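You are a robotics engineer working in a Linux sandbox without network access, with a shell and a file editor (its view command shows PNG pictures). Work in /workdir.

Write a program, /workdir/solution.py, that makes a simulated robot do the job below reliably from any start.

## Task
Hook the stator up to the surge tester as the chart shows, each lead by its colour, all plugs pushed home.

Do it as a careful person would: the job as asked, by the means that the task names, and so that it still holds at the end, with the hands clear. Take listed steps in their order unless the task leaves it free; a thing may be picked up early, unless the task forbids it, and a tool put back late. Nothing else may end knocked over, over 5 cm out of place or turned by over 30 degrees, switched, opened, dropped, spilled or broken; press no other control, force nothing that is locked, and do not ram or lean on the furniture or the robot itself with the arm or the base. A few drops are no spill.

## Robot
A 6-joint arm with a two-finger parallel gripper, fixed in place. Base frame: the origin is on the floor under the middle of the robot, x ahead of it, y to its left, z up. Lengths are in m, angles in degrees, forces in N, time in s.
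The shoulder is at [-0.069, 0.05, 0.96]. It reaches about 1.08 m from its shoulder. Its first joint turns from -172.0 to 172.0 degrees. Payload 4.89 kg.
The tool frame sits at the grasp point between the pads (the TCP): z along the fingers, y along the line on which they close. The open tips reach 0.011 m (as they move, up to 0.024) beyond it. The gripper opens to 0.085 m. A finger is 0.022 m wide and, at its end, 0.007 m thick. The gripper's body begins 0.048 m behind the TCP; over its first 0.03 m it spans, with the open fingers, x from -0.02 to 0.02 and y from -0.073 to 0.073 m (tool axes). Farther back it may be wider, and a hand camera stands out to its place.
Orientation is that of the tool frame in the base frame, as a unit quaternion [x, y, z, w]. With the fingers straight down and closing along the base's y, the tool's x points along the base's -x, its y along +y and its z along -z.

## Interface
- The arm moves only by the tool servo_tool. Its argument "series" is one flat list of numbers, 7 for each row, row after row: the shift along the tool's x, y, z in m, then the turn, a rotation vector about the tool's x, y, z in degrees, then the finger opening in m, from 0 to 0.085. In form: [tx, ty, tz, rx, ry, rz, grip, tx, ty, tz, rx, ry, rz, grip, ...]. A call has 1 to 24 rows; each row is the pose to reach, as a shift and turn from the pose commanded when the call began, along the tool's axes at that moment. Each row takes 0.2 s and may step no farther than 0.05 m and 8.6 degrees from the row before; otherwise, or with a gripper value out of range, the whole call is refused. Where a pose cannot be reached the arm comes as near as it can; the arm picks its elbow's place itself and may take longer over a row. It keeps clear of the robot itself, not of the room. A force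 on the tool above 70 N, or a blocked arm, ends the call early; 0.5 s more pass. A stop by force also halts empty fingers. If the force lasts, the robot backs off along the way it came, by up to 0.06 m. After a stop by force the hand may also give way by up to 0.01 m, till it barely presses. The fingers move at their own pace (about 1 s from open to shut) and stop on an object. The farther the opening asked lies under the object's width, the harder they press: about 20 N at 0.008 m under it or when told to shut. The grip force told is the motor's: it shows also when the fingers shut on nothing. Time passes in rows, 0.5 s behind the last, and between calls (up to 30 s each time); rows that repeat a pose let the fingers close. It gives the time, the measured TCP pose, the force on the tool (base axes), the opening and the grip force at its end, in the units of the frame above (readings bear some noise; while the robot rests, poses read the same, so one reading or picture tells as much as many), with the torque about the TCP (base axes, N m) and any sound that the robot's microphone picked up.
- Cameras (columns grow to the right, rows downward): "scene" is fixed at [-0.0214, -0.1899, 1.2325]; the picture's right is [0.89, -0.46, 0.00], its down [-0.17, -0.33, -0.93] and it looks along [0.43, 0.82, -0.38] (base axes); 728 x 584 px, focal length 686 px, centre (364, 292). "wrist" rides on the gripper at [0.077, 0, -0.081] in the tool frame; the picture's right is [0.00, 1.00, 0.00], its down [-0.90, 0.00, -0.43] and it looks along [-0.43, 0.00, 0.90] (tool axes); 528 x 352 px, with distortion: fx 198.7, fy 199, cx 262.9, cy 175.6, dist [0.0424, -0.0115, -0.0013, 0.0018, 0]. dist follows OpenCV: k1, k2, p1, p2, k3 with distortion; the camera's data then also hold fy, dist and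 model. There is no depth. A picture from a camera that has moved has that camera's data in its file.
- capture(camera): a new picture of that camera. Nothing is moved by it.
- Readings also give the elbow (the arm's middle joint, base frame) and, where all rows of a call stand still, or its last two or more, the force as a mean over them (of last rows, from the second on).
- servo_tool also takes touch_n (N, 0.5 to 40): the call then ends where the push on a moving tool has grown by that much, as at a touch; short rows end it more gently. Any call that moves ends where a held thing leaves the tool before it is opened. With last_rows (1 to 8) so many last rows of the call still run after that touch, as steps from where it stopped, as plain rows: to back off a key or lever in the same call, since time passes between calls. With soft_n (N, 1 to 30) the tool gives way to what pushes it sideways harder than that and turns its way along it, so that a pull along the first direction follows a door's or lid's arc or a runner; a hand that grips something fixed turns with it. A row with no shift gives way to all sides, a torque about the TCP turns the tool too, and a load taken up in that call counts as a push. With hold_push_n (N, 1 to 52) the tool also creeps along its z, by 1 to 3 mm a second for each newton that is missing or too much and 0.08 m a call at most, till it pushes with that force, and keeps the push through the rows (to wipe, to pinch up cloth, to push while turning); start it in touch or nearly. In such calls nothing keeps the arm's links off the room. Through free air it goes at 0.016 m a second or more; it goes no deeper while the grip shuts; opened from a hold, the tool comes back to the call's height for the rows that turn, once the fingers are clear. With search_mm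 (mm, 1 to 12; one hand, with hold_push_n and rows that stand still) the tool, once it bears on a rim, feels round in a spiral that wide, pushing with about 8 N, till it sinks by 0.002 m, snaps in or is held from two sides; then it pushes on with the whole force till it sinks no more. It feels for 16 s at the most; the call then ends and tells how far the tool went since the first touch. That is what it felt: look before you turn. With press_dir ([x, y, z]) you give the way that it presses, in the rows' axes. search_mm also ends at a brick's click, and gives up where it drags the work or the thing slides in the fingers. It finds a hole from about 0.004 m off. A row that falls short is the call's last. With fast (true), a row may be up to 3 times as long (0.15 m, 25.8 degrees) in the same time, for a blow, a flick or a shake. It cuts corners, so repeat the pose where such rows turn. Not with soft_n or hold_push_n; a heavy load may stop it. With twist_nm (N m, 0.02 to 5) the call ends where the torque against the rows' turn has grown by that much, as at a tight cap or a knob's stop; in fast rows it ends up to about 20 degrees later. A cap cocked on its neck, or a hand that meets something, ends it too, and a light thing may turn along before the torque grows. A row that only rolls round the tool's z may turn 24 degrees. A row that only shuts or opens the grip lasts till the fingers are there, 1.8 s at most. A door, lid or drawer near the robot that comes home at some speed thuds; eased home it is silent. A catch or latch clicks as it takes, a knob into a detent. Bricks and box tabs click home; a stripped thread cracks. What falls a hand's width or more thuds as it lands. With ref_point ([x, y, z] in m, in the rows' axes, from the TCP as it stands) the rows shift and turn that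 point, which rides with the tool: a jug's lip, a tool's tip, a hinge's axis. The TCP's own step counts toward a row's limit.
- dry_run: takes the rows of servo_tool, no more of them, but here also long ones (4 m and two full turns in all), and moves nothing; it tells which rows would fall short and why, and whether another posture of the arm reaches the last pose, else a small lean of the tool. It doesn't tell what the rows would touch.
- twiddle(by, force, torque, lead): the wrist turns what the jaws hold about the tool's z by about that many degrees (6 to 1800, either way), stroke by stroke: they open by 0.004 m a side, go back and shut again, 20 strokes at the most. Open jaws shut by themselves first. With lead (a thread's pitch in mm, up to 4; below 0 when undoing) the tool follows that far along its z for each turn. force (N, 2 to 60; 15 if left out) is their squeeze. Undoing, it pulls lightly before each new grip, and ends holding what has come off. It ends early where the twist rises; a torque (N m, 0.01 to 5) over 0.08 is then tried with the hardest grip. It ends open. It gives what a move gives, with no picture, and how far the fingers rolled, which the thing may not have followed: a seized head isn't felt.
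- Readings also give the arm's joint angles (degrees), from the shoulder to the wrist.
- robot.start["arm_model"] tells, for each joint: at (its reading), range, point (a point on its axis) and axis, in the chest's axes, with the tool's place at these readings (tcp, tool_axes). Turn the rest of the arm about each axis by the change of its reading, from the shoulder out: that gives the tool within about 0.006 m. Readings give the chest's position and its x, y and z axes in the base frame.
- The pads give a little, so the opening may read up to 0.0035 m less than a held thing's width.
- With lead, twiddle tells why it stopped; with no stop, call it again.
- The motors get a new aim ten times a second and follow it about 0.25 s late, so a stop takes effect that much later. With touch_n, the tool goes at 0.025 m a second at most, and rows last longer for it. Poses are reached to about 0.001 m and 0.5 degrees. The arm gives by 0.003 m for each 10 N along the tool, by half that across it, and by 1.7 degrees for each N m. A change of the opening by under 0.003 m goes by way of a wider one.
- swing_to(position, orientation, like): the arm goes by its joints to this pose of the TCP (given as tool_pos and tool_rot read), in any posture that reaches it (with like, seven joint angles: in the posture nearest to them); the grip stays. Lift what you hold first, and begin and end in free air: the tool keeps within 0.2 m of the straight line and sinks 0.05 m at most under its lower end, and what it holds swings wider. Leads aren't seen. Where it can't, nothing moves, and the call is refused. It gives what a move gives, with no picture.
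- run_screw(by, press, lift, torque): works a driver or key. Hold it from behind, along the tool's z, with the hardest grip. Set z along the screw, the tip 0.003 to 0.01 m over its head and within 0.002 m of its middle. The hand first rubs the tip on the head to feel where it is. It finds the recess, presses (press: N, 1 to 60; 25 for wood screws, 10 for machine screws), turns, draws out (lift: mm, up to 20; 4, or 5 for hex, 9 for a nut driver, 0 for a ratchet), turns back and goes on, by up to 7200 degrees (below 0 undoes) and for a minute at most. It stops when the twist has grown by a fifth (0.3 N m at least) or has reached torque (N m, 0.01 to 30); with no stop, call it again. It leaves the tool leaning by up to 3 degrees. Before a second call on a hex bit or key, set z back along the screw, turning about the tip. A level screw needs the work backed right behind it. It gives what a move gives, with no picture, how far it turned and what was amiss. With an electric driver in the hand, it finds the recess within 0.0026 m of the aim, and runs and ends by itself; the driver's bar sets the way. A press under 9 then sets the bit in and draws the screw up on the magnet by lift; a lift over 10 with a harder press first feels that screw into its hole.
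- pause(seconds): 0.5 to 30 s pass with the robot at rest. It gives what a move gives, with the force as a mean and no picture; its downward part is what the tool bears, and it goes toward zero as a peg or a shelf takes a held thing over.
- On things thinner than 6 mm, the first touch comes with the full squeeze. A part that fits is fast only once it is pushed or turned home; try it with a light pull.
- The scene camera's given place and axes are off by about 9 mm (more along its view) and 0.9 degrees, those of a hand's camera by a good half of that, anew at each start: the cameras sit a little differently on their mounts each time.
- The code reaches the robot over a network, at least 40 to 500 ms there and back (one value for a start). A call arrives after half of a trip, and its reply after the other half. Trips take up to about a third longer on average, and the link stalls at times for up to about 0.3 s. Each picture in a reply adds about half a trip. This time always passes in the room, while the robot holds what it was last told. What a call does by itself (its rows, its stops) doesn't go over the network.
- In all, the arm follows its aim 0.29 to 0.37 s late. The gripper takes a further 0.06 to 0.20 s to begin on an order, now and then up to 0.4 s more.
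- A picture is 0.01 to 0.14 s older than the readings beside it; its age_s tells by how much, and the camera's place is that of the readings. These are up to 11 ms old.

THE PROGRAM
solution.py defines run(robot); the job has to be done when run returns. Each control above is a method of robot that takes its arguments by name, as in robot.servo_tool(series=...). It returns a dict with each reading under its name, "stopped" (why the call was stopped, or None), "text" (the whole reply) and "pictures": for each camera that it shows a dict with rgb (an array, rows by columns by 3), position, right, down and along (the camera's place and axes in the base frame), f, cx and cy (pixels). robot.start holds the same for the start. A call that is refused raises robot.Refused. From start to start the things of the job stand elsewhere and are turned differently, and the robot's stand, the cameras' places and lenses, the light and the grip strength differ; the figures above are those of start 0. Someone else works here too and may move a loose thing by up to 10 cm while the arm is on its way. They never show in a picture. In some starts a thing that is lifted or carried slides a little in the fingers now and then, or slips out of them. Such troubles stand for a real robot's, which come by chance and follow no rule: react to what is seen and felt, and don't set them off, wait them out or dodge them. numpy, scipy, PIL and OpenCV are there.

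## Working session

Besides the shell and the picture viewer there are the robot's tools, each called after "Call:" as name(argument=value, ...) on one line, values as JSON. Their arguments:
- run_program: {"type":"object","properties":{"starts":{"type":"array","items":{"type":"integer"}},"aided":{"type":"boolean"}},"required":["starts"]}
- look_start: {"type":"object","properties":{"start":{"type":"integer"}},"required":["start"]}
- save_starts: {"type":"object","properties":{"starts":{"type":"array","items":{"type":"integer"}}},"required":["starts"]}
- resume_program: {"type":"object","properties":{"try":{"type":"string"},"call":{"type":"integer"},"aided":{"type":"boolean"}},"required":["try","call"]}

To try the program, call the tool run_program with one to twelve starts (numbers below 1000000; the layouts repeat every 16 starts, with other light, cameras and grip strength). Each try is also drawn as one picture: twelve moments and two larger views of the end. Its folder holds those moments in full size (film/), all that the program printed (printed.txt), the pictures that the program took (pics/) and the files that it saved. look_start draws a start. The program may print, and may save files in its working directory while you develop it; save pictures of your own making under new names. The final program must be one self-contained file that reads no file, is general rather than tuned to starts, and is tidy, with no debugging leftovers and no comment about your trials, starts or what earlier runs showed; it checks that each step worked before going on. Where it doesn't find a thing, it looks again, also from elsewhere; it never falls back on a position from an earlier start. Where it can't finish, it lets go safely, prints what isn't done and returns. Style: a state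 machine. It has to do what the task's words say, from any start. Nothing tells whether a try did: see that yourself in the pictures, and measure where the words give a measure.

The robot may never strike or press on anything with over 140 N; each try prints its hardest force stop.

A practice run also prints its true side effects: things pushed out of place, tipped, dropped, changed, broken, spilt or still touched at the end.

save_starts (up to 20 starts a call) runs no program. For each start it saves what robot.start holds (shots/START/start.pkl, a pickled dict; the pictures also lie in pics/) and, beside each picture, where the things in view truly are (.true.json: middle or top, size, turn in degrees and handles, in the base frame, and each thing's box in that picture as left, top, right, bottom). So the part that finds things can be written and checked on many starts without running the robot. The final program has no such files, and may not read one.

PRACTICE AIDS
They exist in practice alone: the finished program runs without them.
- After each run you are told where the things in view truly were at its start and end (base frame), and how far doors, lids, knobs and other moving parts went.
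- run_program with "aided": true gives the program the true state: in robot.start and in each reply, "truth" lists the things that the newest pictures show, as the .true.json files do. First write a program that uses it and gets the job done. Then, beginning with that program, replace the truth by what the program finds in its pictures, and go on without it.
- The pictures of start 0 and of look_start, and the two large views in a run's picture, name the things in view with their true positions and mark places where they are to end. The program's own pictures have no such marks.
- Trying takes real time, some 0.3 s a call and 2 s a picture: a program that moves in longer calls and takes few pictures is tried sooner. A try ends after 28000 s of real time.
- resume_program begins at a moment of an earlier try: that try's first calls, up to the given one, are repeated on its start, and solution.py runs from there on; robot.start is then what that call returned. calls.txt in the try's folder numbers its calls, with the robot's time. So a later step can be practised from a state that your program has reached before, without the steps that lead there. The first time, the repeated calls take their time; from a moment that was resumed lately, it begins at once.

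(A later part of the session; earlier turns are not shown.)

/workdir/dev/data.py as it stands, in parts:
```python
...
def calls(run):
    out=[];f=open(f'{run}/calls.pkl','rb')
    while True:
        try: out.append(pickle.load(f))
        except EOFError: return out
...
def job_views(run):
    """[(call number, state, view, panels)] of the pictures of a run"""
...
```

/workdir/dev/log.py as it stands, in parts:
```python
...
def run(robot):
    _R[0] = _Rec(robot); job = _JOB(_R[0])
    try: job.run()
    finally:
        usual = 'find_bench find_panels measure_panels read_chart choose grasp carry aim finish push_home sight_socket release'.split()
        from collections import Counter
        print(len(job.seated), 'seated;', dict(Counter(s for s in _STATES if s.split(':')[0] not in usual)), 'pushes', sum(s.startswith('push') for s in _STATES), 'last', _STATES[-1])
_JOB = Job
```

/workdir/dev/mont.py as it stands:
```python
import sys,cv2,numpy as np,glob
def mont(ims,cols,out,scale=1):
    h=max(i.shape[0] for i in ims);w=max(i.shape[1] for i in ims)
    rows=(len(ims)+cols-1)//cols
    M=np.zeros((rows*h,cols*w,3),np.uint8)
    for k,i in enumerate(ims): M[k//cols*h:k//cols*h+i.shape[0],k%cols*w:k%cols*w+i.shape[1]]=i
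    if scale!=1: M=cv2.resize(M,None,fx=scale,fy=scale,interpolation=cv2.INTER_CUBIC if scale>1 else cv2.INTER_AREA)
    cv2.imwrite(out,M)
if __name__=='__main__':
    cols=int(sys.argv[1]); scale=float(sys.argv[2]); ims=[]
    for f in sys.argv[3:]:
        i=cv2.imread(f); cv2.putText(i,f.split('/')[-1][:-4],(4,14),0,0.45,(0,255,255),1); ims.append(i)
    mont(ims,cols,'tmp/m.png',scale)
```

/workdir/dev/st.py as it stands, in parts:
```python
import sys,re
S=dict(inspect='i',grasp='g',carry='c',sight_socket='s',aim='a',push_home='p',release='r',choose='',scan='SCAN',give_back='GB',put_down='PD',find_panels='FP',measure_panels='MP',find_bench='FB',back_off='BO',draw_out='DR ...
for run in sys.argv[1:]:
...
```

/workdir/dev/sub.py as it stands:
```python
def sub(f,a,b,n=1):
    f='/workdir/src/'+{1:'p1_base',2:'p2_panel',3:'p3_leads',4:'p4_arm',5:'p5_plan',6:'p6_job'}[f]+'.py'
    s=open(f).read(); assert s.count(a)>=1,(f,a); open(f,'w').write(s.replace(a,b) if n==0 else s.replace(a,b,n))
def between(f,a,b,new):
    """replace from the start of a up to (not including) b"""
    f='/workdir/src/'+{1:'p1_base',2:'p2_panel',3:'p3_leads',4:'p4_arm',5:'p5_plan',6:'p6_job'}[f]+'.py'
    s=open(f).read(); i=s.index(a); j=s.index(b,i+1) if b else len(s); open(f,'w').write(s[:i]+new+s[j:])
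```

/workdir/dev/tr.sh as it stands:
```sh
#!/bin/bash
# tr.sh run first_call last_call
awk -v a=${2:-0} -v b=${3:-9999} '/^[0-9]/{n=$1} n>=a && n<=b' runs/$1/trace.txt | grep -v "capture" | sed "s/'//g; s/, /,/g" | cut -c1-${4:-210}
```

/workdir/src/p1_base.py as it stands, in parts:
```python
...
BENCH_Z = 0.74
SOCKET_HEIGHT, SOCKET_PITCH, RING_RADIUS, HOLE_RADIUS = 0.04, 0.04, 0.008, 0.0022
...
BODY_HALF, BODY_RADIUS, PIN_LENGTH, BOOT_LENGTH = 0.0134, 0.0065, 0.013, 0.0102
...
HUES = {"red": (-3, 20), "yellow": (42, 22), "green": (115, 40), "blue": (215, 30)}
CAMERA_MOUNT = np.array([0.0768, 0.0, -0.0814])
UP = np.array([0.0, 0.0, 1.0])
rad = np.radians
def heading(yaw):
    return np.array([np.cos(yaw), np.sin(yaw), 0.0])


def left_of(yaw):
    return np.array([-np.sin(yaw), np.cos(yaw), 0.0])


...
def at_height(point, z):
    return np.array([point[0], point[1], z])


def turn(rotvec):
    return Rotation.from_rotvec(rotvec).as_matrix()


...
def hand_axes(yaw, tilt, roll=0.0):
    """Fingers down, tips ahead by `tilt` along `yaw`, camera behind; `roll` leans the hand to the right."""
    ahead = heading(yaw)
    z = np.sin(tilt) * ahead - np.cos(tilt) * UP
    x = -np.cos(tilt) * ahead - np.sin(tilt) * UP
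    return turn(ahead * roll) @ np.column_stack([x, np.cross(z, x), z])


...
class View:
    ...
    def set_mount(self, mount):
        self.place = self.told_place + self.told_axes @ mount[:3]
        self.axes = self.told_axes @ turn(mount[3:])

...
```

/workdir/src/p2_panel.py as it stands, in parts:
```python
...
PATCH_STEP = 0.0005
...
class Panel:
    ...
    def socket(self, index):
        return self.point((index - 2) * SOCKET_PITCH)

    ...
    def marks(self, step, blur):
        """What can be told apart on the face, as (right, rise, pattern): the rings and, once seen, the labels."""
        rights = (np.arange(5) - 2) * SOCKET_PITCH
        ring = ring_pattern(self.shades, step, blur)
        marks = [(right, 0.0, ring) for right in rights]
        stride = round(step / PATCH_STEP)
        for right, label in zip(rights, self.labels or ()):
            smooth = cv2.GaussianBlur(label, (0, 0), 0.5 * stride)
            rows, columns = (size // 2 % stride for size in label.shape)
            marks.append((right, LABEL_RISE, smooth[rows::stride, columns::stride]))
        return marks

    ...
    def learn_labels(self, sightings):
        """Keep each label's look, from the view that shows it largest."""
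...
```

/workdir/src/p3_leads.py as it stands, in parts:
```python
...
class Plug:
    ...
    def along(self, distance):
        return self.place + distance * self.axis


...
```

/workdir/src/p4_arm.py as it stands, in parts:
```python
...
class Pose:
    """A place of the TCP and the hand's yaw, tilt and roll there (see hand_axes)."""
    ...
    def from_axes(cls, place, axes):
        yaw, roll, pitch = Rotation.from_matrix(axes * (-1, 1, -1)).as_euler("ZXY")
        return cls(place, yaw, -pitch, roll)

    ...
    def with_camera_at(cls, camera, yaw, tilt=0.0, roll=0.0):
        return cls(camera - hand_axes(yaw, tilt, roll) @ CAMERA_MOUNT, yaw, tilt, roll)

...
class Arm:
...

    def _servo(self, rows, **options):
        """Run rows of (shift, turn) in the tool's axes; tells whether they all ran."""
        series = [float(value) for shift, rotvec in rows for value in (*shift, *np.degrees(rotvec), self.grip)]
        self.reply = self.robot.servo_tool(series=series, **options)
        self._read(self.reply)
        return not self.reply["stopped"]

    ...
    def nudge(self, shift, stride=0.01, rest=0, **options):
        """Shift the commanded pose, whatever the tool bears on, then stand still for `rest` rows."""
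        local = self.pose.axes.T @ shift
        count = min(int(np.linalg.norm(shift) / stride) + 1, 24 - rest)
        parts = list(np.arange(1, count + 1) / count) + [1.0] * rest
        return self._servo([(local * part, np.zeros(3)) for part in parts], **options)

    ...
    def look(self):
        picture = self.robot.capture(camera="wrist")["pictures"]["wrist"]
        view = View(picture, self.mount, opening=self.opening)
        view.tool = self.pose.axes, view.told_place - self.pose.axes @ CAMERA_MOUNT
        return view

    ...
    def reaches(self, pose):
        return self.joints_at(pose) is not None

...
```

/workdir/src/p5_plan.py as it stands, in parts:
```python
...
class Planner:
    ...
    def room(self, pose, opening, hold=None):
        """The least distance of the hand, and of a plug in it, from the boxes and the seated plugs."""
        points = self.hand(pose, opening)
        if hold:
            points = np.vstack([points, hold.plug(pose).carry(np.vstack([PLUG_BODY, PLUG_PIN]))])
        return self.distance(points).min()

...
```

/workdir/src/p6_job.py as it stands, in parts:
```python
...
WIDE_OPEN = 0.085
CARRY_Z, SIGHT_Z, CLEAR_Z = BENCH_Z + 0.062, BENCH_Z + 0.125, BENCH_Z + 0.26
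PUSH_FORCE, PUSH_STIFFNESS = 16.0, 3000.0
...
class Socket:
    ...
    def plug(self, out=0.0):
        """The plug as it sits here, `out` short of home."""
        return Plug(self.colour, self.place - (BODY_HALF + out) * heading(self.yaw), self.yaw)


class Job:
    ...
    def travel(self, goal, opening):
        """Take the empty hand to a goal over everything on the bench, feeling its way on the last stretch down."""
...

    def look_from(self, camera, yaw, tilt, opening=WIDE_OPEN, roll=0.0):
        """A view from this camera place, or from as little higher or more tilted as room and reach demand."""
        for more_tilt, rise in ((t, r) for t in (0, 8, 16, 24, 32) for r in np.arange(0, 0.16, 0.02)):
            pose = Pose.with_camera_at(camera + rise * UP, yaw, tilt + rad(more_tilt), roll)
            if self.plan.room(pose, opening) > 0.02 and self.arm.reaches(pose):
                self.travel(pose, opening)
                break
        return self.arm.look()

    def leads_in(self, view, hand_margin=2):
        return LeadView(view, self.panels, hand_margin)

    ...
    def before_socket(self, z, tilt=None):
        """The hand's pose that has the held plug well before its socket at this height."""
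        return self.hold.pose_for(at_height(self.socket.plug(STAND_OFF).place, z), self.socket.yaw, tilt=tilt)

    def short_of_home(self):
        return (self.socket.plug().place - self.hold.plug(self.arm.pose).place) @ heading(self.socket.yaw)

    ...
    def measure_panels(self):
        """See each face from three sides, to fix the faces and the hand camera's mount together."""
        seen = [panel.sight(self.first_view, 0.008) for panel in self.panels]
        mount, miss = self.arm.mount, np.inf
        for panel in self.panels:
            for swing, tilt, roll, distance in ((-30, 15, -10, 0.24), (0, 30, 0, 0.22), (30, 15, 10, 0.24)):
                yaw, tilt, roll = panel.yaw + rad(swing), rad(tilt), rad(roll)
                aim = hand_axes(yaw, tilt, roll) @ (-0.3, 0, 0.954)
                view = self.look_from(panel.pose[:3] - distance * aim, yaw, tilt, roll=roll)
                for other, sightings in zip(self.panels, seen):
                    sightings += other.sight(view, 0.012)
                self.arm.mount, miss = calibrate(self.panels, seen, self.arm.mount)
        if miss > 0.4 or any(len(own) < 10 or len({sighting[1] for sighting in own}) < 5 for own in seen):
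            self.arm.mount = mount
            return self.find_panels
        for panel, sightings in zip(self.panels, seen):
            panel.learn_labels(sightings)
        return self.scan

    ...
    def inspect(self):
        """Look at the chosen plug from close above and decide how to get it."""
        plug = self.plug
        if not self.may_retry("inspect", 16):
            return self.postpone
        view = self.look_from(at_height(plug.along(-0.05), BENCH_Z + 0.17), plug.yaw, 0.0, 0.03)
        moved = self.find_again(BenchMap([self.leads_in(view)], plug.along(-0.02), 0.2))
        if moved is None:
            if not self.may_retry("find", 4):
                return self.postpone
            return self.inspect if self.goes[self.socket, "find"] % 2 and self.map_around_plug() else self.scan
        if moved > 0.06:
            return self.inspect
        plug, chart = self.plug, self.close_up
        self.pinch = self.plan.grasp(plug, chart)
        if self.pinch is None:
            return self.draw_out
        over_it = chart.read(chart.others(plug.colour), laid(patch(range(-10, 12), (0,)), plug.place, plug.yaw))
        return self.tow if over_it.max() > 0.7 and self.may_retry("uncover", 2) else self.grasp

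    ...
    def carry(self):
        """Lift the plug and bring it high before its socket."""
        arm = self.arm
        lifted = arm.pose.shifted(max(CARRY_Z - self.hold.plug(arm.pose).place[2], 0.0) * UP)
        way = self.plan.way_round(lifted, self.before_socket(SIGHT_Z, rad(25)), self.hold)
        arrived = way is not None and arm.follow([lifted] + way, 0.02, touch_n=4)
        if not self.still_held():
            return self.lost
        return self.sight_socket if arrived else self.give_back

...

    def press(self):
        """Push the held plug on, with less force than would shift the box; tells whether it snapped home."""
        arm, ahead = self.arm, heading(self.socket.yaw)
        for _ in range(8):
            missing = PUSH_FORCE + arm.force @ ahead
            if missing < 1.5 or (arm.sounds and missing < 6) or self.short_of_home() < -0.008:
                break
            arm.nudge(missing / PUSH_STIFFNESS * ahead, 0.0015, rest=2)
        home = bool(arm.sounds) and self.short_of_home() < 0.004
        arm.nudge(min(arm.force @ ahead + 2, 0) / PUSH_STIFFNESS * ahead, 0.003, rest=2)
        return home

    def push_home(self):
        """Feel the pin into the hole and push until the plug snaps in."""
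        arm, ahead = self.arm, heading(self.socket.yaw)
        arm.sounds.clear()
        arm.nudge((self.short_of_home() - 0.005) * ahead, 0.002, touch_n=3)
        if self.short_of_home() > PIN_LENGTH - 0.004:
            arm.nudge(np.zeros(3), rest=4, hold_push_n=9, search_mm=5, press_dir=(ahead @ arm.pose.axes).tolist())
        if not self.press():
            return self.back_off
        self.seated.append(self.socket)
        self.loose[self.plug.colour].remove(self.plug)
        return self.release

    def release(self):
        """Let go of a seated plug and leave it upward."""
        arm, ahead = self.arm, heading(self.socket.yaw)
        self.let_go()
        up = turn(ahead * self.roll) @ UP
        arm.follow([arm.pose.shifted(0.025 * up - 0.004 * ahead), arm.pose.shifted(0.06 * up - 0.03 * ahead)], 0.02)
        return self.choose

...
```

View /workdir/tmp/m.png

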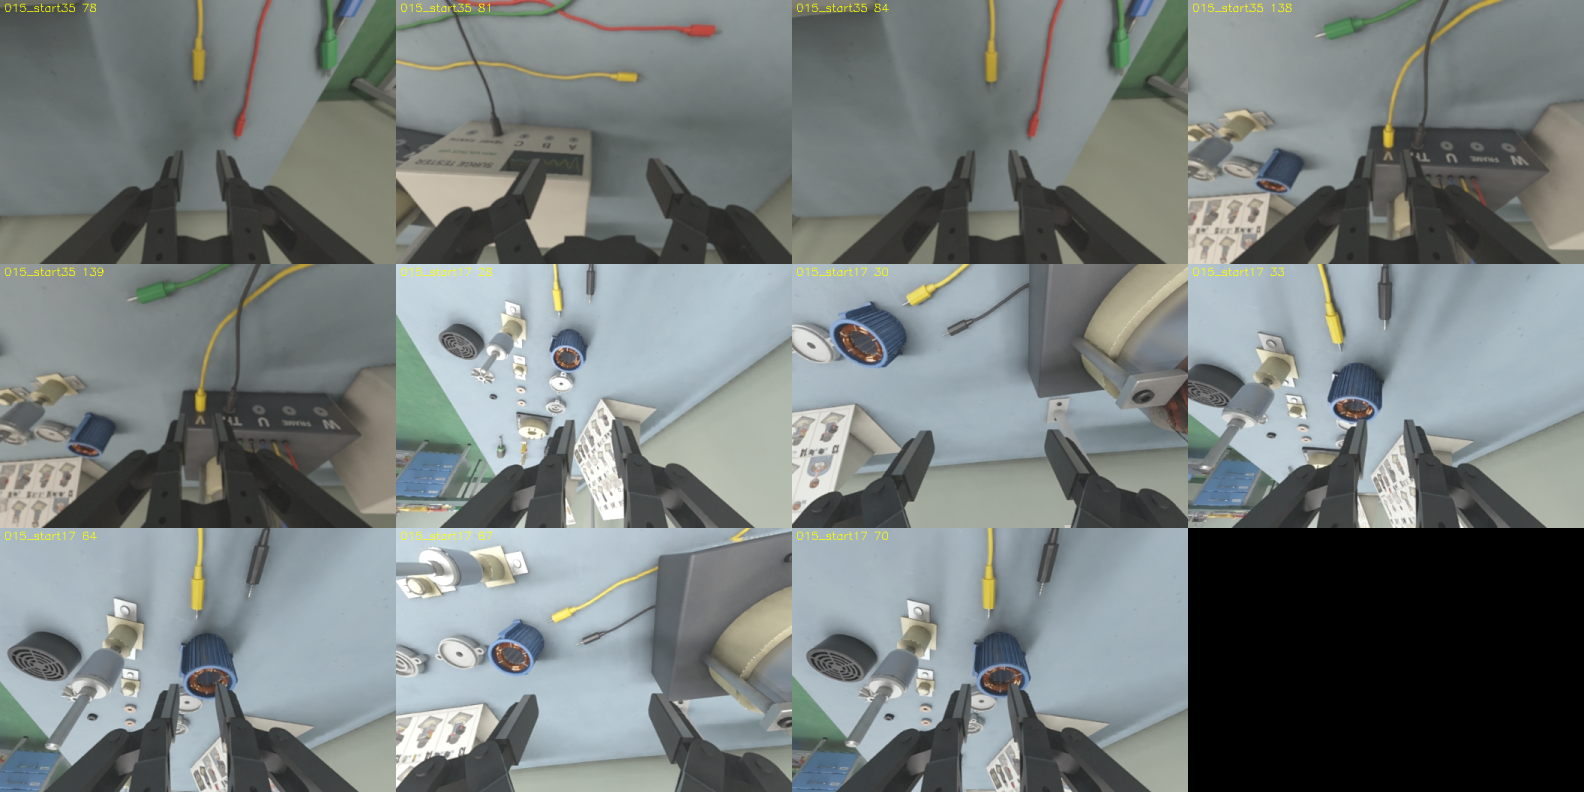

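```bash
cd /workdir && dev/tr.sh 015_start41 311 325 170; dev/tr.sh 015_start35 137 138 330; grep -h "refit\|press ->" runs/015_*/trace.txt | sed "s/# //; s/, /,/g" | grep -B1 "press" | grep -v "^--" | paste - - | sed 's/refit -> //; s/press -> //; s/hold//g' | cut -c1-170; cat > tmp/b.py <<'E'
import sys; sys.path.insert(0,'dev')
from data import *
ims=[]
for run,ns in (('015_start41',(311,342)),('015_start41',(255,275))):
  V=[x for x in job_views('runs/'+run) if x[1] in('aim','sight_socket','grasp')]
  for n,st,v,P in V:
    if ns[0]<=n<=ns[1]:
      a=v.rgb[130:270,223:303][...,::-1]; a=np.clip(255*(a/255)**0.7,0,255).astype(np.uint8).copy()
      a=cv2.resize(a,None,fx=2.5,fy=2.5,interpolation=cv2.INTER_CUBIC)
      cv2.putText(a,st+' '+str(n),(5,15),0,0.5,(0,255,255)); ims.append(a)
mont(ims,8,'tmp/m.png',1)
E
python3 tmp/b.py
```

```text
# loose_plugs -> [red@[0.3601,0.9267,0.7465] y86.4 p-0.0 c41]
# replace_plug -> red@[0.3601,0.9267,0.7465] y86.4 p-0.0 c41
# grasp -> pinch P[0.3595,0.9168,0.7668] y86 t20 w24 cr0.11
# ===== grasp A red cpu32
312 t617.0 r15  p[0.3616,0.9176,0.899] F[-0.5,0.4,0.2] w0.0238 g0.0 
313 t620.9 r3 {touch_n: 8} p[0.3605,0.9154,0.8184] F[0.0,0.2,0.3] w0.0238 g0.0 
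# grasp -> pinch P[0.3576,0.9131,0.7668] y86 t20 w24 cr0.01
315 t623.1 r2 {touch_n: 4} p[0.3577,0.9131,0.7893] F[-0.4,-0.6,-0.7] w0.0238 g0.1 
316 t623.9 r1 {touch_n: 4} p[0.3595,0.9128,0.7882] F[0.4,-0.5,0.4] w0.0238 g0.0 
317 t624.8 r1 {touch_n: 4} p[0.3584,0.9118,0.7887] F[0.0,-0.7,0.2] w0.0238 g0.1 
318 t626.3 r4 {touch_n: 3} p[0.3568,0.9128,0.7717] F[1.1,0.5,-0.8] w0.0238 g0.0 
319 t628.3 r8 {touch_n: 2} p[0.3583,0.9128,0.7664] F[0.0,0.0,0.9] w0.0238 g0.0 {stopped: stopped in row 7: the force on the tool changed by as much a}
320 t629.2 r1  p[0.3582,0.913,0.7664] F[1.0,-0.3,-0.5] w0.0238 g0.1 
# touch_down -> -0.0003
321 t631.0 r3  p[0.3582,0.9129,0.7667] F[0.0,0.2,0.8] w0.0127 g35.8 
# ===== carry A red cpu33
# way_round -> [P[0.4262,0.7524,0.8796] y-4 t25]
322 t641.2 r15 {touch_n: 4} p[0.4255,0.7516,0.8791] F[0.8,-0.3,-0.2] w0.0127 g35.1 
# ===== sight_socket A red cpu33
# fit -> [tester,4,True,[0.5288,0.6641,0.7801,-0.0751,-0.0014]]
# ===== aim A red cpu33
324 t644.4 r4 {touch_n: 4} p[0.4329,0.7492,0.8196] F[0.5,0.0,0.4] w0.0127 g36.0 
# refit -> [hold[-3.4,0.0,17.7] y0.0 t26.0,hold[-2.7,1.0,18.5] y-0.0 t28.3,1.0]
# roll_at -> 0.0
137 t291.6 r5  p[0.5077,0.3591,0.8606] F[-1.0,-1.2,-0.5] w0.0222 g0.1 
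# ===== choose V yellow cpu18
# ===== inspect A red cpu18
# loose_plugs -> []
[[-1.8,0.0,22.5] y0.0 t20.2,[-1.4,-0.2,23.0] y-0.7 t21.4,1.0]	[True,[-1.8,-0.2,22.5] y0.0 t20.2,[-0.2,1.2,23.4] y0.3 t19.0]
[[-0.8,0.0,22.0] y0.0 t20.0,[-0.1,-0.1,23.0] y-0.2 t23.2,1.0]	[True,[-0.8,-0.1,22.0] y0.0 t20.0,[-0.2,0.3,22.7] y-0.8 t17.9]
[[-2.3,0.0,22.6] y-0.0 t19.8,[-1.8,-0.1,23.1] y-0.4 t19.9,1.0]	[True,[-2.3,-0.1,22.6] y-0.0 t19.8,[-3.1,-0.1,23.7] y0.2 t16.8]
[[-3.7,0.0,22.8] y0.0 t19.9,[-3.3,-0.4,23.6] y-0.3 t23.6,1.0]	[True,[-3.7,-0.4,22.8] y0.0 t19.9,[-2.8,-0.1,23.4] y0.1 t19.8]
[[-2.0,0.0,22.4] y-0.0 t20.2,[-1.6,-0.4,23.0] y-0.3 t23.5,1.0]	[True,[-2.0,-0.4,22.4] y-0.0 t20.2,[-2.8,0.4,23.7] y-0.4 t18.7]
[[-2.6,0.0,22.4] y0.0 t19.8,[-2.4,-0.3,22.9] y0.2 t23.3,1.0]	[True,[-2.6,-0.3,22.4] y0.0 t19.8,[-3.7,0.3,23.9] y0.1 t19.0]
[[-2.8,0.0,22.8] y-0.0 t20.0,[-2.2,0.1,23.6] y0.0 t23.5,1.0]	[True,[-2.8,0.1,22.8] y-0.0 t20.0,[-2.8,0.2,23.9] y0.2 t19.0]
[[-2.7,0.0,22.1] y-0.0 t19.9,[-2.4,-0.9,23.0] y-1.4 t23.7,0.76]	[True,[-2.4,-0.9,23.0] y-1.4 t23.7,[-4.1,0.8,22.9] y-1.3 t22.5]
[[-2.0,0.0,23.3] y-0.0 t20.1,[-2.5,0.8,23.3] y1.4 t21.3,0.96]	[True,[-2.0,0.8,23.3] y-0.0 t20.1,[-2.3,-0.4,23.1] y0.7 t18.6]
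[[-2.3,0.0,23.4] y0.0 t20.4,[-2.7,0.3,23.3] y0.2 t22.2,1.0]	[True,[-2.3,0.3,23.4] y0.0 t20.4,[-1.9,0.2,24.2] y-0.2 t18.7]
[[-2.0,0.0,23.3] y0.0 t20.1,[-2.7,0.3,23.1] y-0.1 t22.6,1.0]	[True,[-2.0,0.3,23.3] y0.0 t20.1,[-2.4,-0.1,22.4] y-0.2 t18.3]
[[-1.7,0.0,22.7] y-0.0 t19.9,[-2.5,0.3,22.6] y0.4 t24.8,1.0]	[True,[-1.7,0.3,22.7] y-0.0 t19.9,[-1.1,0.4,22.6] y-0.0 t19.0]
[[-2.5,0.0,22.4] y0.0 t20.0,[-2.8,0.1,22.4] y-0.4 t25.0,1.0]	[True,[-2.5,0.1,22.4] y0.0 t20.0,[-2.1,0.2,22.3] y0.2 t19.6]
[[-2.3,0.0,23.0] y-0.0 t20.2,[-2.8,-0.1,23.0] y-0.7 t24.7,1.0]	[True,[-2.3,-0.1,23.0] y-0.0 t20.2,[-2.0,0.2,23.2] y-0.2 t20.1]
[[-2.6,0.0,23.5] y-0.0 t19.9,[-3.1,0.1,23.4] y0.3 t24.8,1.0]	[True,[-2.6,0.1,23.5] y-0.0 t19.9,[-2.0,-0.3,22.8] y0.8 t18.2]
[[-3.3,0.0,23.0] y0.0 t19.8,[-3.7,-0.6,22.9] y-0.4 t19.1,1.0]	[True,[-3.3,-0.6,23.0] y0.0 t19.8,[-3.8,-0.2,22.0] y-0.2 t18.3]
[[-1.9,0.0,22.6] y-0.0 t20.1,[-2.7,-1.4,24.2] y-1.6 t21.3,0.8378]	[True,[-2.7,-1.4,24.2] y-1.6 t21.3,[-3.8,0.1,22.2] y-2.1 t20.5]
[[-2.7,0.0,23.2] y0.0 t19.8,[-2.6,-1.0,23.0] y-1.3 t20.1,1.0]	[True,[-2.7,-1.0,23.2] y0.0 t19.8,[-2.9,-0.5,22.6] y-0.2 t17.7]
[[-2.6,0.0,23.3] y0.0 t20.2,[-2.8,-0.5,23.3] y-0.3 t21.0,1.0]	[True,[-2.6,-0.5,23.3] y0.0 t20.2,[-2.8,-0.4,24.0] y-0.1 t17.9]
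[[-2.8,0.0,22.8] y-0.0 t20.3,[-3.1,-1.1,23.4] y-1.2 t22.1,0.7353]	[True,[-2.8,-1.1,22.8] y-0.0 t20.3,[-3.2,-0.8,22.6] y0.2 t17.8]
[[-3.4,0.0,21.5] y-0.0 t17.7,[-3.3,-0.8,21.9] y0.5 t22.6,1.0]	[False,[-3.4,-0.8,21.5] y-0.0 t17.7,[-8.0,0.0,25.7] y-0.2 t16.9]
[[-3.4,-0.8,21.5] y-0.0 t17.7,[-3.2,-0.9,22.1] y-0.7 t21.5,1.0]	[True,[-3.4,-0.9,21.5] y-0.0 t17.7,[-5.1,-0.7,24.7] y0.7 t16.5]
[[-3.0,0.0,22.9] y0.0 t20.1,[-3.9,-0.8,22.9] y-0.6 t24.1,0.9655]	[True,[-3.0,-0.8,22.9] y0.0 t20.1,[-3.8,-0.9,23.1] y0.4 t18.2]
[[-2.7,0.0,22.9] y-0.0 t20.1,[-3.1,-0.7,23.0] y-0.4 t23.5,1.0]	[True,[-2.7,-0.7,22.9] y-0.0 t20.1,[-2.6,-0.5,23.0] y-0.4 t19.1]
[[-3.4,0.0,23.0] y0.0 t19.8,[-3.2,1.2,23.1] y0.6 t19.9,0.9]	[True,[-3.4,1.2,23.0] y0.0 t19.8,[-2.4,0.7,22.4] y-0.0 t19.8]
[[-1.1,0.0,24.5] y-0.0 t20.0,[-2.0,1.3,23.7] y0.3 t22.0,0.697]	[True,[-1.1,1.3,24.5] y-0.0 t20.0,[-1.4,0.8,23.2] y-0.1 t19.0]
[[-2.6,0.0,23.6] y0.0 t19.9,[-3.4,0.9,22.5] y-0.2 t22.4,1.0]	[True,[-2.6,0.9,23.6] y0.0 t19.9,[-3.3,0.8,22.0] y-0.1 t16.9]
[[-3.6,0.0,21.5] y-0.0 t18.5,[-2.9,0.8,22.1] y0.0 t20.9,1.0]	[True,[-3.6,0.8,21.5] y-0.0 t18.5,[-3.1,1.3,23.8] y-0.1 t17.6]
[[-2.7,0.0,23.1] y0.0 t19.6,[-3.5,0.8,22.7] y-0.3 t25.8,1.0]	[False,[-2.7,0.8,23.1] y0.0 t19.6,[-6.5,0.4,25.2] y-0.3 t18.0]
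[[-2.5,0.0,23.2] y-0.0 t20.2,[-3.3,0.8,22.8] y-0.0 t25.6,1.0]	[True,[-2.5,0.8,23.2] y-0.0 t20.2,[-2.3,0.5,21.9] y0.1 t18.7]
[[-2.3,0.0,22.4] y0.0 t20.2,[-2.7,1.3,22.7] y0.8 t23.5,1.0]	[True,[-2.3,1.3,22.4] y0.0 t20.2,[-0.9,0.5,23.2] y1.8 t18.1]
[[-2.5,0.0,22.4] y0.0 t20.1,[-3.0,0.9,22.2] y-0.0 t23.5,1.0]	[True,[-2.5,0.9,22.4] y0.0 t20.1,[-2.1,0.7,21.2] y0.2 t17.5]
[[-3.4,0.0,17.7] y0.0 t26.0,[-2.7,1.0,18.5] y-0.0 t28.3,1.0]	[False,[-3.4,1.0,17.7] y0.0 t26.0,[-11.1,0.4,23.6] y0.3 t25.2]
[[-3.4,1.0,17.7] y0.0 t26.0,[-2.6,0.8,18.5] y-0.4 t28.8,1.0]	[False,[-3.4,0.8,17.7] y0.0 t26.0,[-4.7,0.7,25.2] y0.1 t25.0]
```

View /workdir/tmp/m.png

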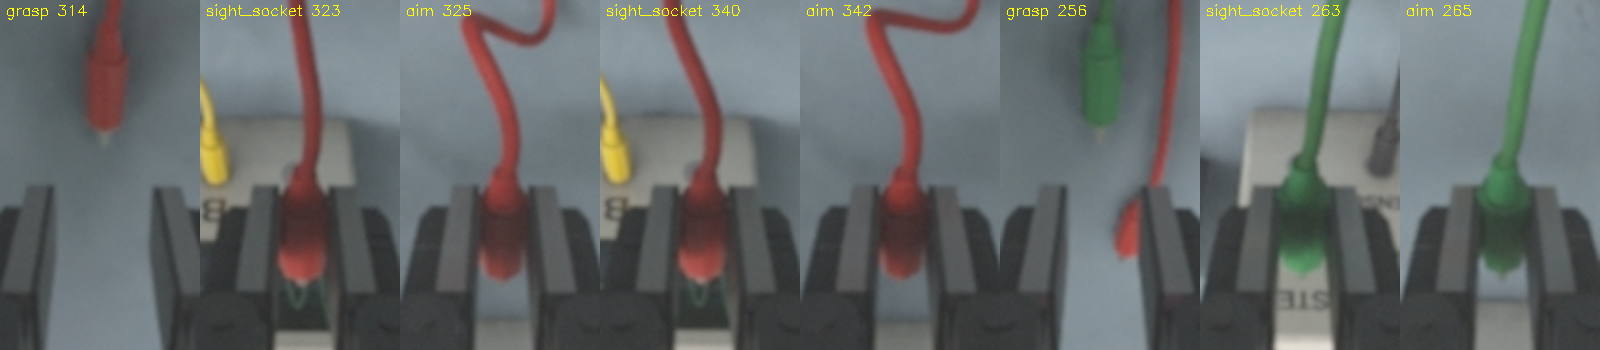

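```bash
cd /workdir && dev/tr.sh 015_start17 85 92 150| grep -v "^# [a-z]"; dev/tr.sh 015_start17 128 134 150; grep -n "heard" runs/015_*/trace.txt | grep -v snap | cut -c1-200; grep "fit_seated" runs/015_*/trace.txt | sed 's/runs.015_//; s/.trace.txt:# fit_seated_plug ->//' | awk '{a[$1]=a[$1] $2 $3 $4 " "} END {for (k in a) print k, substr(a[k],1,220)}'; cd runs/015_start17; ls film | tr '\n' ' '; cd ../..; python3 dev/mont.py 3 0.75 runs/015_start17/pics/004_wrist.png $(ls runs/015_start17/film/* | sed -n '2p;6p') $(ls runs/015_start35/film/* | sed -n '1p;7p;12p')
```

```text
85 t142.4 r4 {touch_n: 3} p[0.1992,-0.9003,0.7722] F[0.4,0.0,-0.2] w0.0266 g0.0 
86 t144.7 r8 {touch_n: 2} p[0.2003,-0.9008,0.7662] F[0.6,-0.2,-0.4] w0.0266 g0.1 {stopped: stopped in row 8: the force on the tool changed by as much 
87 t145.6 r1  p[0.2,-0.8996,0.7672] F[0.4,0.4,-0.5] w0.0266 g0.0 
88 t147.3 r3  p[0.2,-0.8996,0.7673] F[0.0,-0.3,0.4] w0.0126 g24.4 
# ===== carry V yellow cpu21
89 t159.4 r15 {touch_n: 4} p[0.2007,-0.6784,0.8855] F[0.2,-0.1,-0.4] w0.0126 g24.9 
# ===== sight_socket V yellow cpu21
# ===== aim V yellow cpu21
91 t162.8 r4 {touch_n: 4} p[0.2096,-0.6834,0.8237] F[0.0,0.3,0.2] w0.0126 g25.1 
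128 t240.6 r8 {touch_n: 2} p[0.5025,-0.4774,0.7666] F[0.1,-0.6,0.6] w0.0239 g0.1 {stopped: stopped in row 8: the force on the tool changed by as much 
129 t241.5 r1  p[0.5027,-0.4772,0.7673] F[0.6,0.1,-0.1] w0.0239 g0.0 
# touch_down -> -0.0005
130 t243.2 r3  p[0.5027,-0.4773,0.7673] F[-0.1,0.1,-0.1] w0.0129 g24.6 
# ===== carry SENSE black cpu23
# way_round -> [P[0.425,-0.5083,0.8845] y-44 t25]
131 t245.7 r17 {touch_n: 4} p[0.5015,-0.4788,0.8045] F[-0.4,-3.0,-0.8] w0.0129 g24.7 {stopped: stopped in row 3: the force on the tool changed by as m
# ===== give_back SENSE black cpu23
# ===== put_down SENSE black cpu23
# free_spot -> black@[0.4934,-0.4732,0.7465] y36.8 p0.0
# way_round -> [P[0.4888,-0.4821,0.8041] y37 t20]
133 t247.8 r5 {touch_n: 4} p[0.4885,-0.4806,0.8046] F[1.0,-0.3,1.0] w0.0129 g24.7 
134 t251.1 r13 {touch_n: 2.5} p[0.4891,-0.4815,0.7675] F[-0.5,0.7,-0.4] w0.0129 g24.9 
# replace_plug -> black@[0.4981,-0.4746,0.7465] y36.6 p0.0
start35 [black,-0.0009,0.9474] [red,-0.0012,1.0] [green,-0.001,1.0] [black,0.0009,0.5789] [yellow,-0.0006,1.0] [green,-0.0004,1.0] [red,0.0,1.0] 
start17 [yellow,-0.0003,1.0] [green,-0.0007,1.0] [red,-0.0007,1.0] [blue,0.0015,1.0] [yellow,-0.0004,1.0] [green,0.0003,1.0] [red,0.0002,1.0] [blue,0.0,1.0] [yellow,-0.0,1.0] [green,-0.0005,1.0] [red,-0.0006,1.0] [blue,0.0016,1.
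00_0s.png 01_39s.png 02_82s.png 03_127s.png 04_200s.png 05_279s.png 06_431s.png 07_624s.png 08_814s.png 09_953s.png 10_1114s.png 11_1301s.png [ WARN:0@0.012] global loadsave.cpp:275 findDecoder imread_('runs/015_start17/pics/004_wrist.png'): can't open/read file: check file path/integrity
Traceback (most recent call last):
  File "/workdir/dev/mont.py", line 13, in <module>
    mont(ims,cols,'tmp/m.png',scale)
    ~~~~^^^^^^^^^^^^^^^^^^^^^^^^^^^^
  File "/workdir/dev/mont.py", line 3, in mont
    h=max(i.shape[0] for i in ims);w=max(i.shape[1] for i in ims)
  File "/workdir/dev/mont.py", line 3, in <genexpr>
    h=max(i.shape[0] for i in ims);w=max(i.shape[1] for i in ims)
          ^^^^^^^
AttributeError: 'NoneType' object has no attribute 'shape'
```

View /workdir/tmp/m.png

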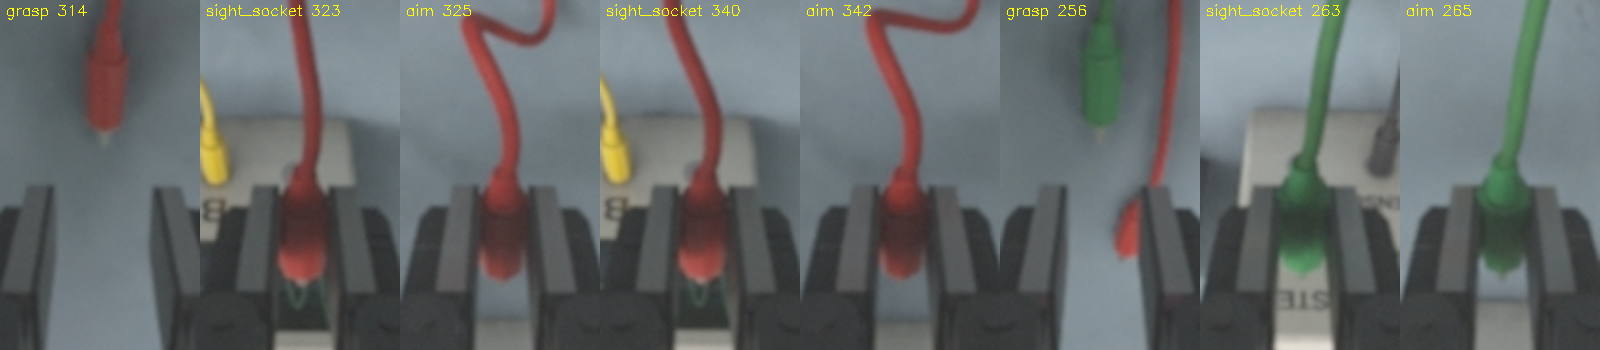

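```bash
cd /workdir && python3 dev/mont.py 3 0.8 $(ls runs/015_start17/pics/*wrist.png | sed -n '2p;10p;11p') $(ls runs/015_start35/film/* | sed -n '1p;7p;12p')
```

```text
(no output)
```

View /workdir/tmp/m.png

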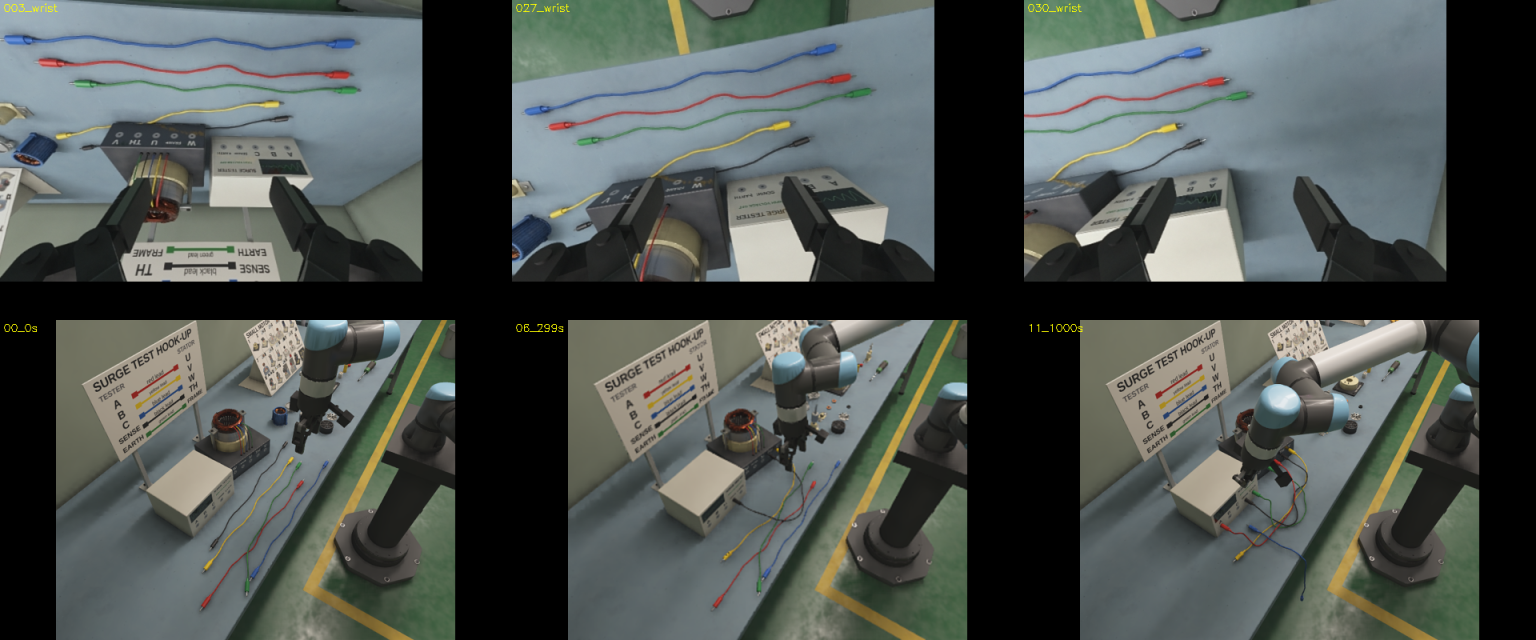

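```bash
cd /workdir && awk '/^[0-9]/{n=$1} n>=254 && /blue@/ && /loose_plugs|free_spot/{print n, $0}' runs/015_start35/trace.txt | sed 's/, /,/g; s/ p-0.0//g' | cut -c1-150 | head -24; ls runs/015_start35/film; python3 dev/mont.py 3 0.9 $(ls runs/015_start35/film/* | sed -n '8,10p')
```

```text
258 # loose_plugs -> [blue@[0.341,0.7784,0.7465] y91.6 c16]
270 # free_spot -> blue@[0.4962,0.6927,0.7465] y-2.6 p0.0
282 # loose_plugs -> [blue@[0.3203,0.279,0.7465] y265.4 p0.0 c90,blue@[0.4921,0.7115,0.7465] y22.4 p0.0 c90]
285 # loose_plugs -> [blue@[0.4924,0.7117,0.7465] y22.7 c18]
297 # free_spot -> blue@[0.4962,0.6937,0.7465] y-2.7 p0.0
310 # loose_plugs -> [blue@[0.3183,0.2922,0.7465] y259.6 c90,blue@[0.4939,0.6978,0.7465] y0.2 c90]
313 # loose_plugs -> [blue@[0.4948,0.6977,0.7465] y-0.6 c17]
324 # free_spot -> blue@[0.4949,0.6926,0.7465] y-2.8 p0.0
338 # loose_plugs -> [blue@[0.4927,0.6968,0.7465] y1.2 c36]
341 # loose_plugs -> [blue@[0.4935,0.6968,0.7465] y1.1 c16]
353 # free_spot -> blue@[0.4951,0.6925,0.7465] y-2.7 p0.0
366 # loose_plugs -> [blue@[0.4916,0.6916,0.7465] y-1.8 p0.0 c33]
369 # loose_plugs -> [blue@[0.4931,0.6915,0.7465] y-1.5 c16]
379 # free_spot -> blue@[0.496,0.691,0.7465] y-2.3 p0.0
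392 # loose_plugs -> [blue@[0.4925,0.693,0.7465] y-1.2 c34]
395 # loose_plugs -> [blue@[0.4933,0.6932,0.7465] y-1.5 c16]
405 # free_spot -> blue@[0.4963,0.6923,0.7465] y-2.6 p0.0
417 # loose_plugs -> [blue@[0.4945,0.6939,0.7465] y-3.0 p0.0 c35]
420 # loose_plugs -> [blue@[0.4953,0.694,0.7465] y-2.2 c16]
433 # loose_plugs -> [blue@[0.4941,0.6932,0.7465] y-2.3 c25]
436 # loose_plugs -> [blue@[0.4951,0.6941,0.7465] y-2.4 c16]
448 # free_spot -> blue@[0.4966,0.6935,0.7465] y-2.6 p0.0
462 # loose_plugs -> [blue@[0.4939,0.6932,0.7465] y-2.3 c36]
465 # loose_plugs -> [blue@[0.495,0.6931,0.7465] y-2.4 c16]
00_0s.png
01_36s.png
02_69s.png
03_112s.png
04_156s.png
05_231s.png
06_299s.png
07_419s.png
08_536s.png
09_743s.png
10_872s.png
11_1000s.png
```

View /workdir/tmp/m.png

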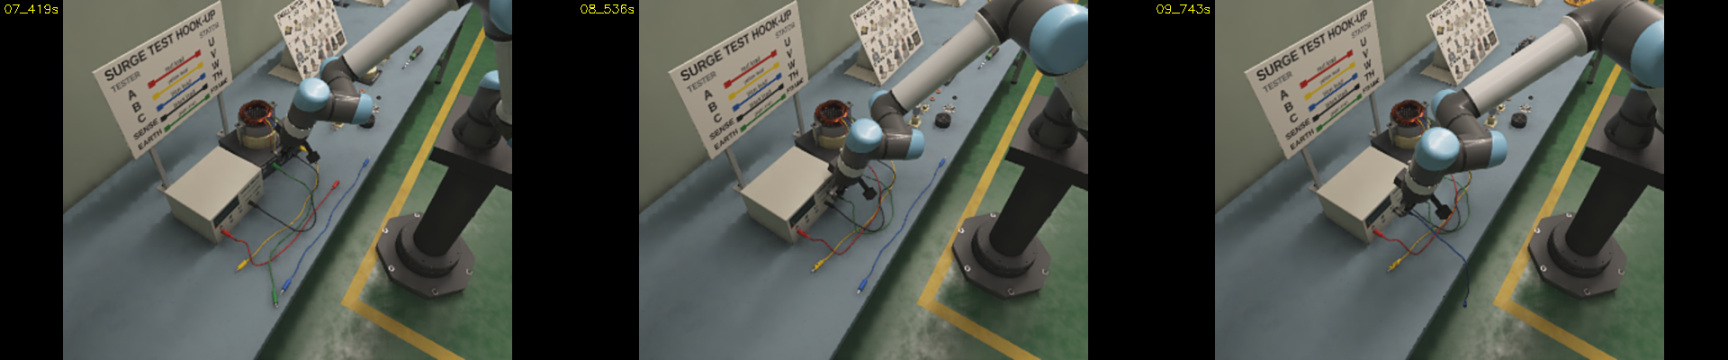

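```bash
cd /workdir && PYTHONPATH=dev python3 - <<'E'
from sub import *
# A: orbiting looks
between(6,'    def look_from','    def leads_in','''    def look_at(self, target, poses, opening=WIDE_OPEN):
        """A view from the first of these poses that has room and is in reach.

        If none will do, they are swung about the target toward the robot and drawn back from it.
        """
        axis = left_of(np.arctan2(target[1], target[0]))
        changes = sorted(((swing, back) for swing in range(0, 41, 8) for back in np.arange(0, 0.17, 0.02)),
                         key=lambda change: change[0] / 8 + change[1] / 0.03)
        for (swing, back), pose in product(changes, poses):
            rotation, sight = turn(-rad(swing) * axis), pose.carry(CAMERA_MOUNT) - target
            offset = pose.place - target + back * sight / np.linalg.norm(sight)
            pose = Pose.from_axes(target + rotation @ offset, rotation @ pose.axes)
            if self.plan.room(pose, opening) > 0.02 and self.arm.reaches(pose):
                self.travel(pose, opening)
                break
        return self.arm.look()

    def look_from(self, camera, yaw, tilt, roll=0.0):
        """A view of the bench from this camera place, or from as near it as room and reach allow."""
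        pose = Pose.with_camera_at(camera, yaw, tilt, roll)
        sight = pose.axes @ CAMERA_SIGHT
        return self.look_at(camera + sight * (BENCH_Z + SOCKET_HEIGHT - camera[2]) / sight[2], [pose])

''')
sub(1,'from collections import Counter\n','from collections import Counter\nfrom itertools import product\n')
sub(1,'CAMERA_MOUNT = np.array([0.0768, 0.0, -0.0814])\n','CAMERA_MOUNT, CAMERA_SIGHT = np.array([0.0768, 0.0, -0.0814]), np.array([-0.3, 0.0, 0.954])\n')
sub(6,'''                aim = hand_axes(yaw, tilt, roll) @ (-0.3, 0, 0.954)
                view = self.look_from(panel.pose[:3] - distance * aim, yaw, tilt, roll=roll)
''','''                sight = hand_axes(yaw, tilt, roll) @ CAMERA_SIGHT
                view = self.look_from(panel.pose[:3] - distance * sight, yaw, tilt, roll)
''')
sub(6,'''        view = self.look_from(at_height(plug.along(-0.05), BENCH_Z + 0.17), plug.yaw, 0.0, 0.03)
''','''        cameras = sorted((at_height(plug.along(-0.05), BENCH_Z + 0.17) + side * left_of(plug.yaw) for side in (-0.06, 0.06)),
                         key=lambda camera: camera @ heading(self.plan.yaw))
        view = self.look_at(plug.place, [Pose.with_camera_at(camera, plug.yaw, rad(-4)) for camera in cameras], 0.03)
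''')
sub(6,'"""Look at the chosen plug from close above and decide how to get it."""','"""Look at the chosen plug from close above and a little aside, and decide how to get it."""')
# B: labels
sub(2,'''            smooth = cv2.GaussianBlur(label, (0, 0), 0.5 * stride)
''','''            smooth = cv2.GaussianBlur(label, (0, 0), max(0.5 * stride, 0.7 * blur / PATCH_STEP))
''')
sub(6,'self.before_socket(SIGHT_Z, rad(25))','self.before_socket(SIGHT_Z, rad(31))')
# C
between(6,'    def press(self)','    def release','''    def press(self):
        """Push the held plug on, with less force than would shift the box; tells whether it snapped home."""
        arm, ahead = self.arm, heading(self.socket.yaw)
        for _ in range(8):
            missing = PUSH_FORCE + arm.force @ ahead
            if missing < 1.5 or (arm.heard("snap") and missing < 6) or self.short_of_home() < -0.008:
                break
            arm.nudge(missing / PUSH_STIFFNESS * ahead, 0.0015, rest=2)
        arm.nudge(min(arm.force @ ahead + 2, 0) / PUSH_STIFFNESS * ahead, 0.003, rest=2)
        return arm.heard("snap") and self.short_of_home() < PIN_LENGTH - 0.004

    def push_home(self):
        """Feel the pin into the hole and push until the plug snaps in."""
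        arm, ahead = self.arm, heading(self.socket.yaw)
        arm.sounds.clear()
        arm.nudge((self.short_of_home() - 0.005) * ahead, 0.002, touch_n=3)
        if self.short_of_home() > PIN_LENGTH - 0.004:
            arm.nudge(np.zeros(3), rest=4, hold_push_n=9, search_mm=5, press_dir=(ahead @ arm.pose.axes).tolist())
        if not self.press():
            return self.back_off
        self.seated.append(self.socket)
        self.loose[self.plug.colour].remove(self.plug)
        return self.release

''')
sub(4,'''    def _servo(self, rows''','''    def heard(self, sound):
        return any(sound in noise for noise in self.sounds)

    def _servo(self, rows''')
E
cat > tmp/b.py <<'E'
import sys; sys.path.insert(0,'dev')
from data import *
for run in ('015_start35','015_start41','015_start36','015_start17'):
  V=job_views('runs/'+run); P=[x for x in V if x[1]=='scan'][0][3]
  mount=[x for x in V if x[1]=='scan'][0][2]; J=[c[3] for c in calls('runs/'+run) if c[1]=='keep' and c[3]['state']=='scan'][0]
  M=[x[2] for x in V[:7]]
  for v in M: v.set_mount(J['mount'])
  for p in P: p.learn_labels(sum([p.sight(v,0.004) for v in M],[]))
  out=[]
  for n,st,v,Q in V:
    if st in('sight_socket','check'):
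      for p,q in zip(P,Q): q.labels=p.labels
      S=[q.sight(v,0.006) for q in Q]; out.append(st[0]+'/'.join('%d+%d'%(sum(s[2]==0 for s in x),sum(s[2]>0 for s in x)) for x in S))
  print(run,' '.join(out))
E
python3 tmp/b.py
```

```text
015_start35 s2+2/5+5 s1+2/3+2 s1+1/3+3 s3+3/3+3 s3+3/1+2 s2+2/1+2 s2+3/1+5 s0+2/1+4 s0+2/1+4 s0+2/1+4 s0+2/1+4 s0+2/1+4 s0+2/1+4 c2+3/1+3 c0+0/1+3 s0+2/1+4 s0+2/1+4
015_start41 s2+2/5+5 s1+1/4+2 s1+0/3+3 s1+2/3+3 s2+3/0+2 s2+3/1+2 s2+3/0+2 s2+3/1+2 s2+3/2+5 s1+4/1+3 s1+3/0+1 s1+3/1+1 s0+2/0+2 s0+2/0+2 s0+2/0+2 s0+2/0+2 s0+2/0+2 s0+2/0+2
015_start36 s2+2/3+2 s4+4/1+2 s1+1/2+3 s3+2/2+4 s4+5/1+3 s2+2/1+2 s2+2/1+2 s2+3/1+5 s1+3/0+2 s1+3/0+2 s1+3/0+2 s1+3/0+2 s1+3/0+2 s1+3/0+2 s1+3/0+1 s0+2/1+3 s0+2/1+3
015_start17 s3+2/3+3 s5+5/2+2 s4+2/1+2 s4+5/1+2 s4+5/1+3 s3+3/1+5 s2+3/0+1 s1+2/0+3 c1+5/0+0 c1+3/1+3 c1+4/0+0 c1+3/1+3 c1+5/0+0 c1+3/1+3 c1+4/0+0 c1+3/1+3 c1+4/0+0 c1+3/1+3
```

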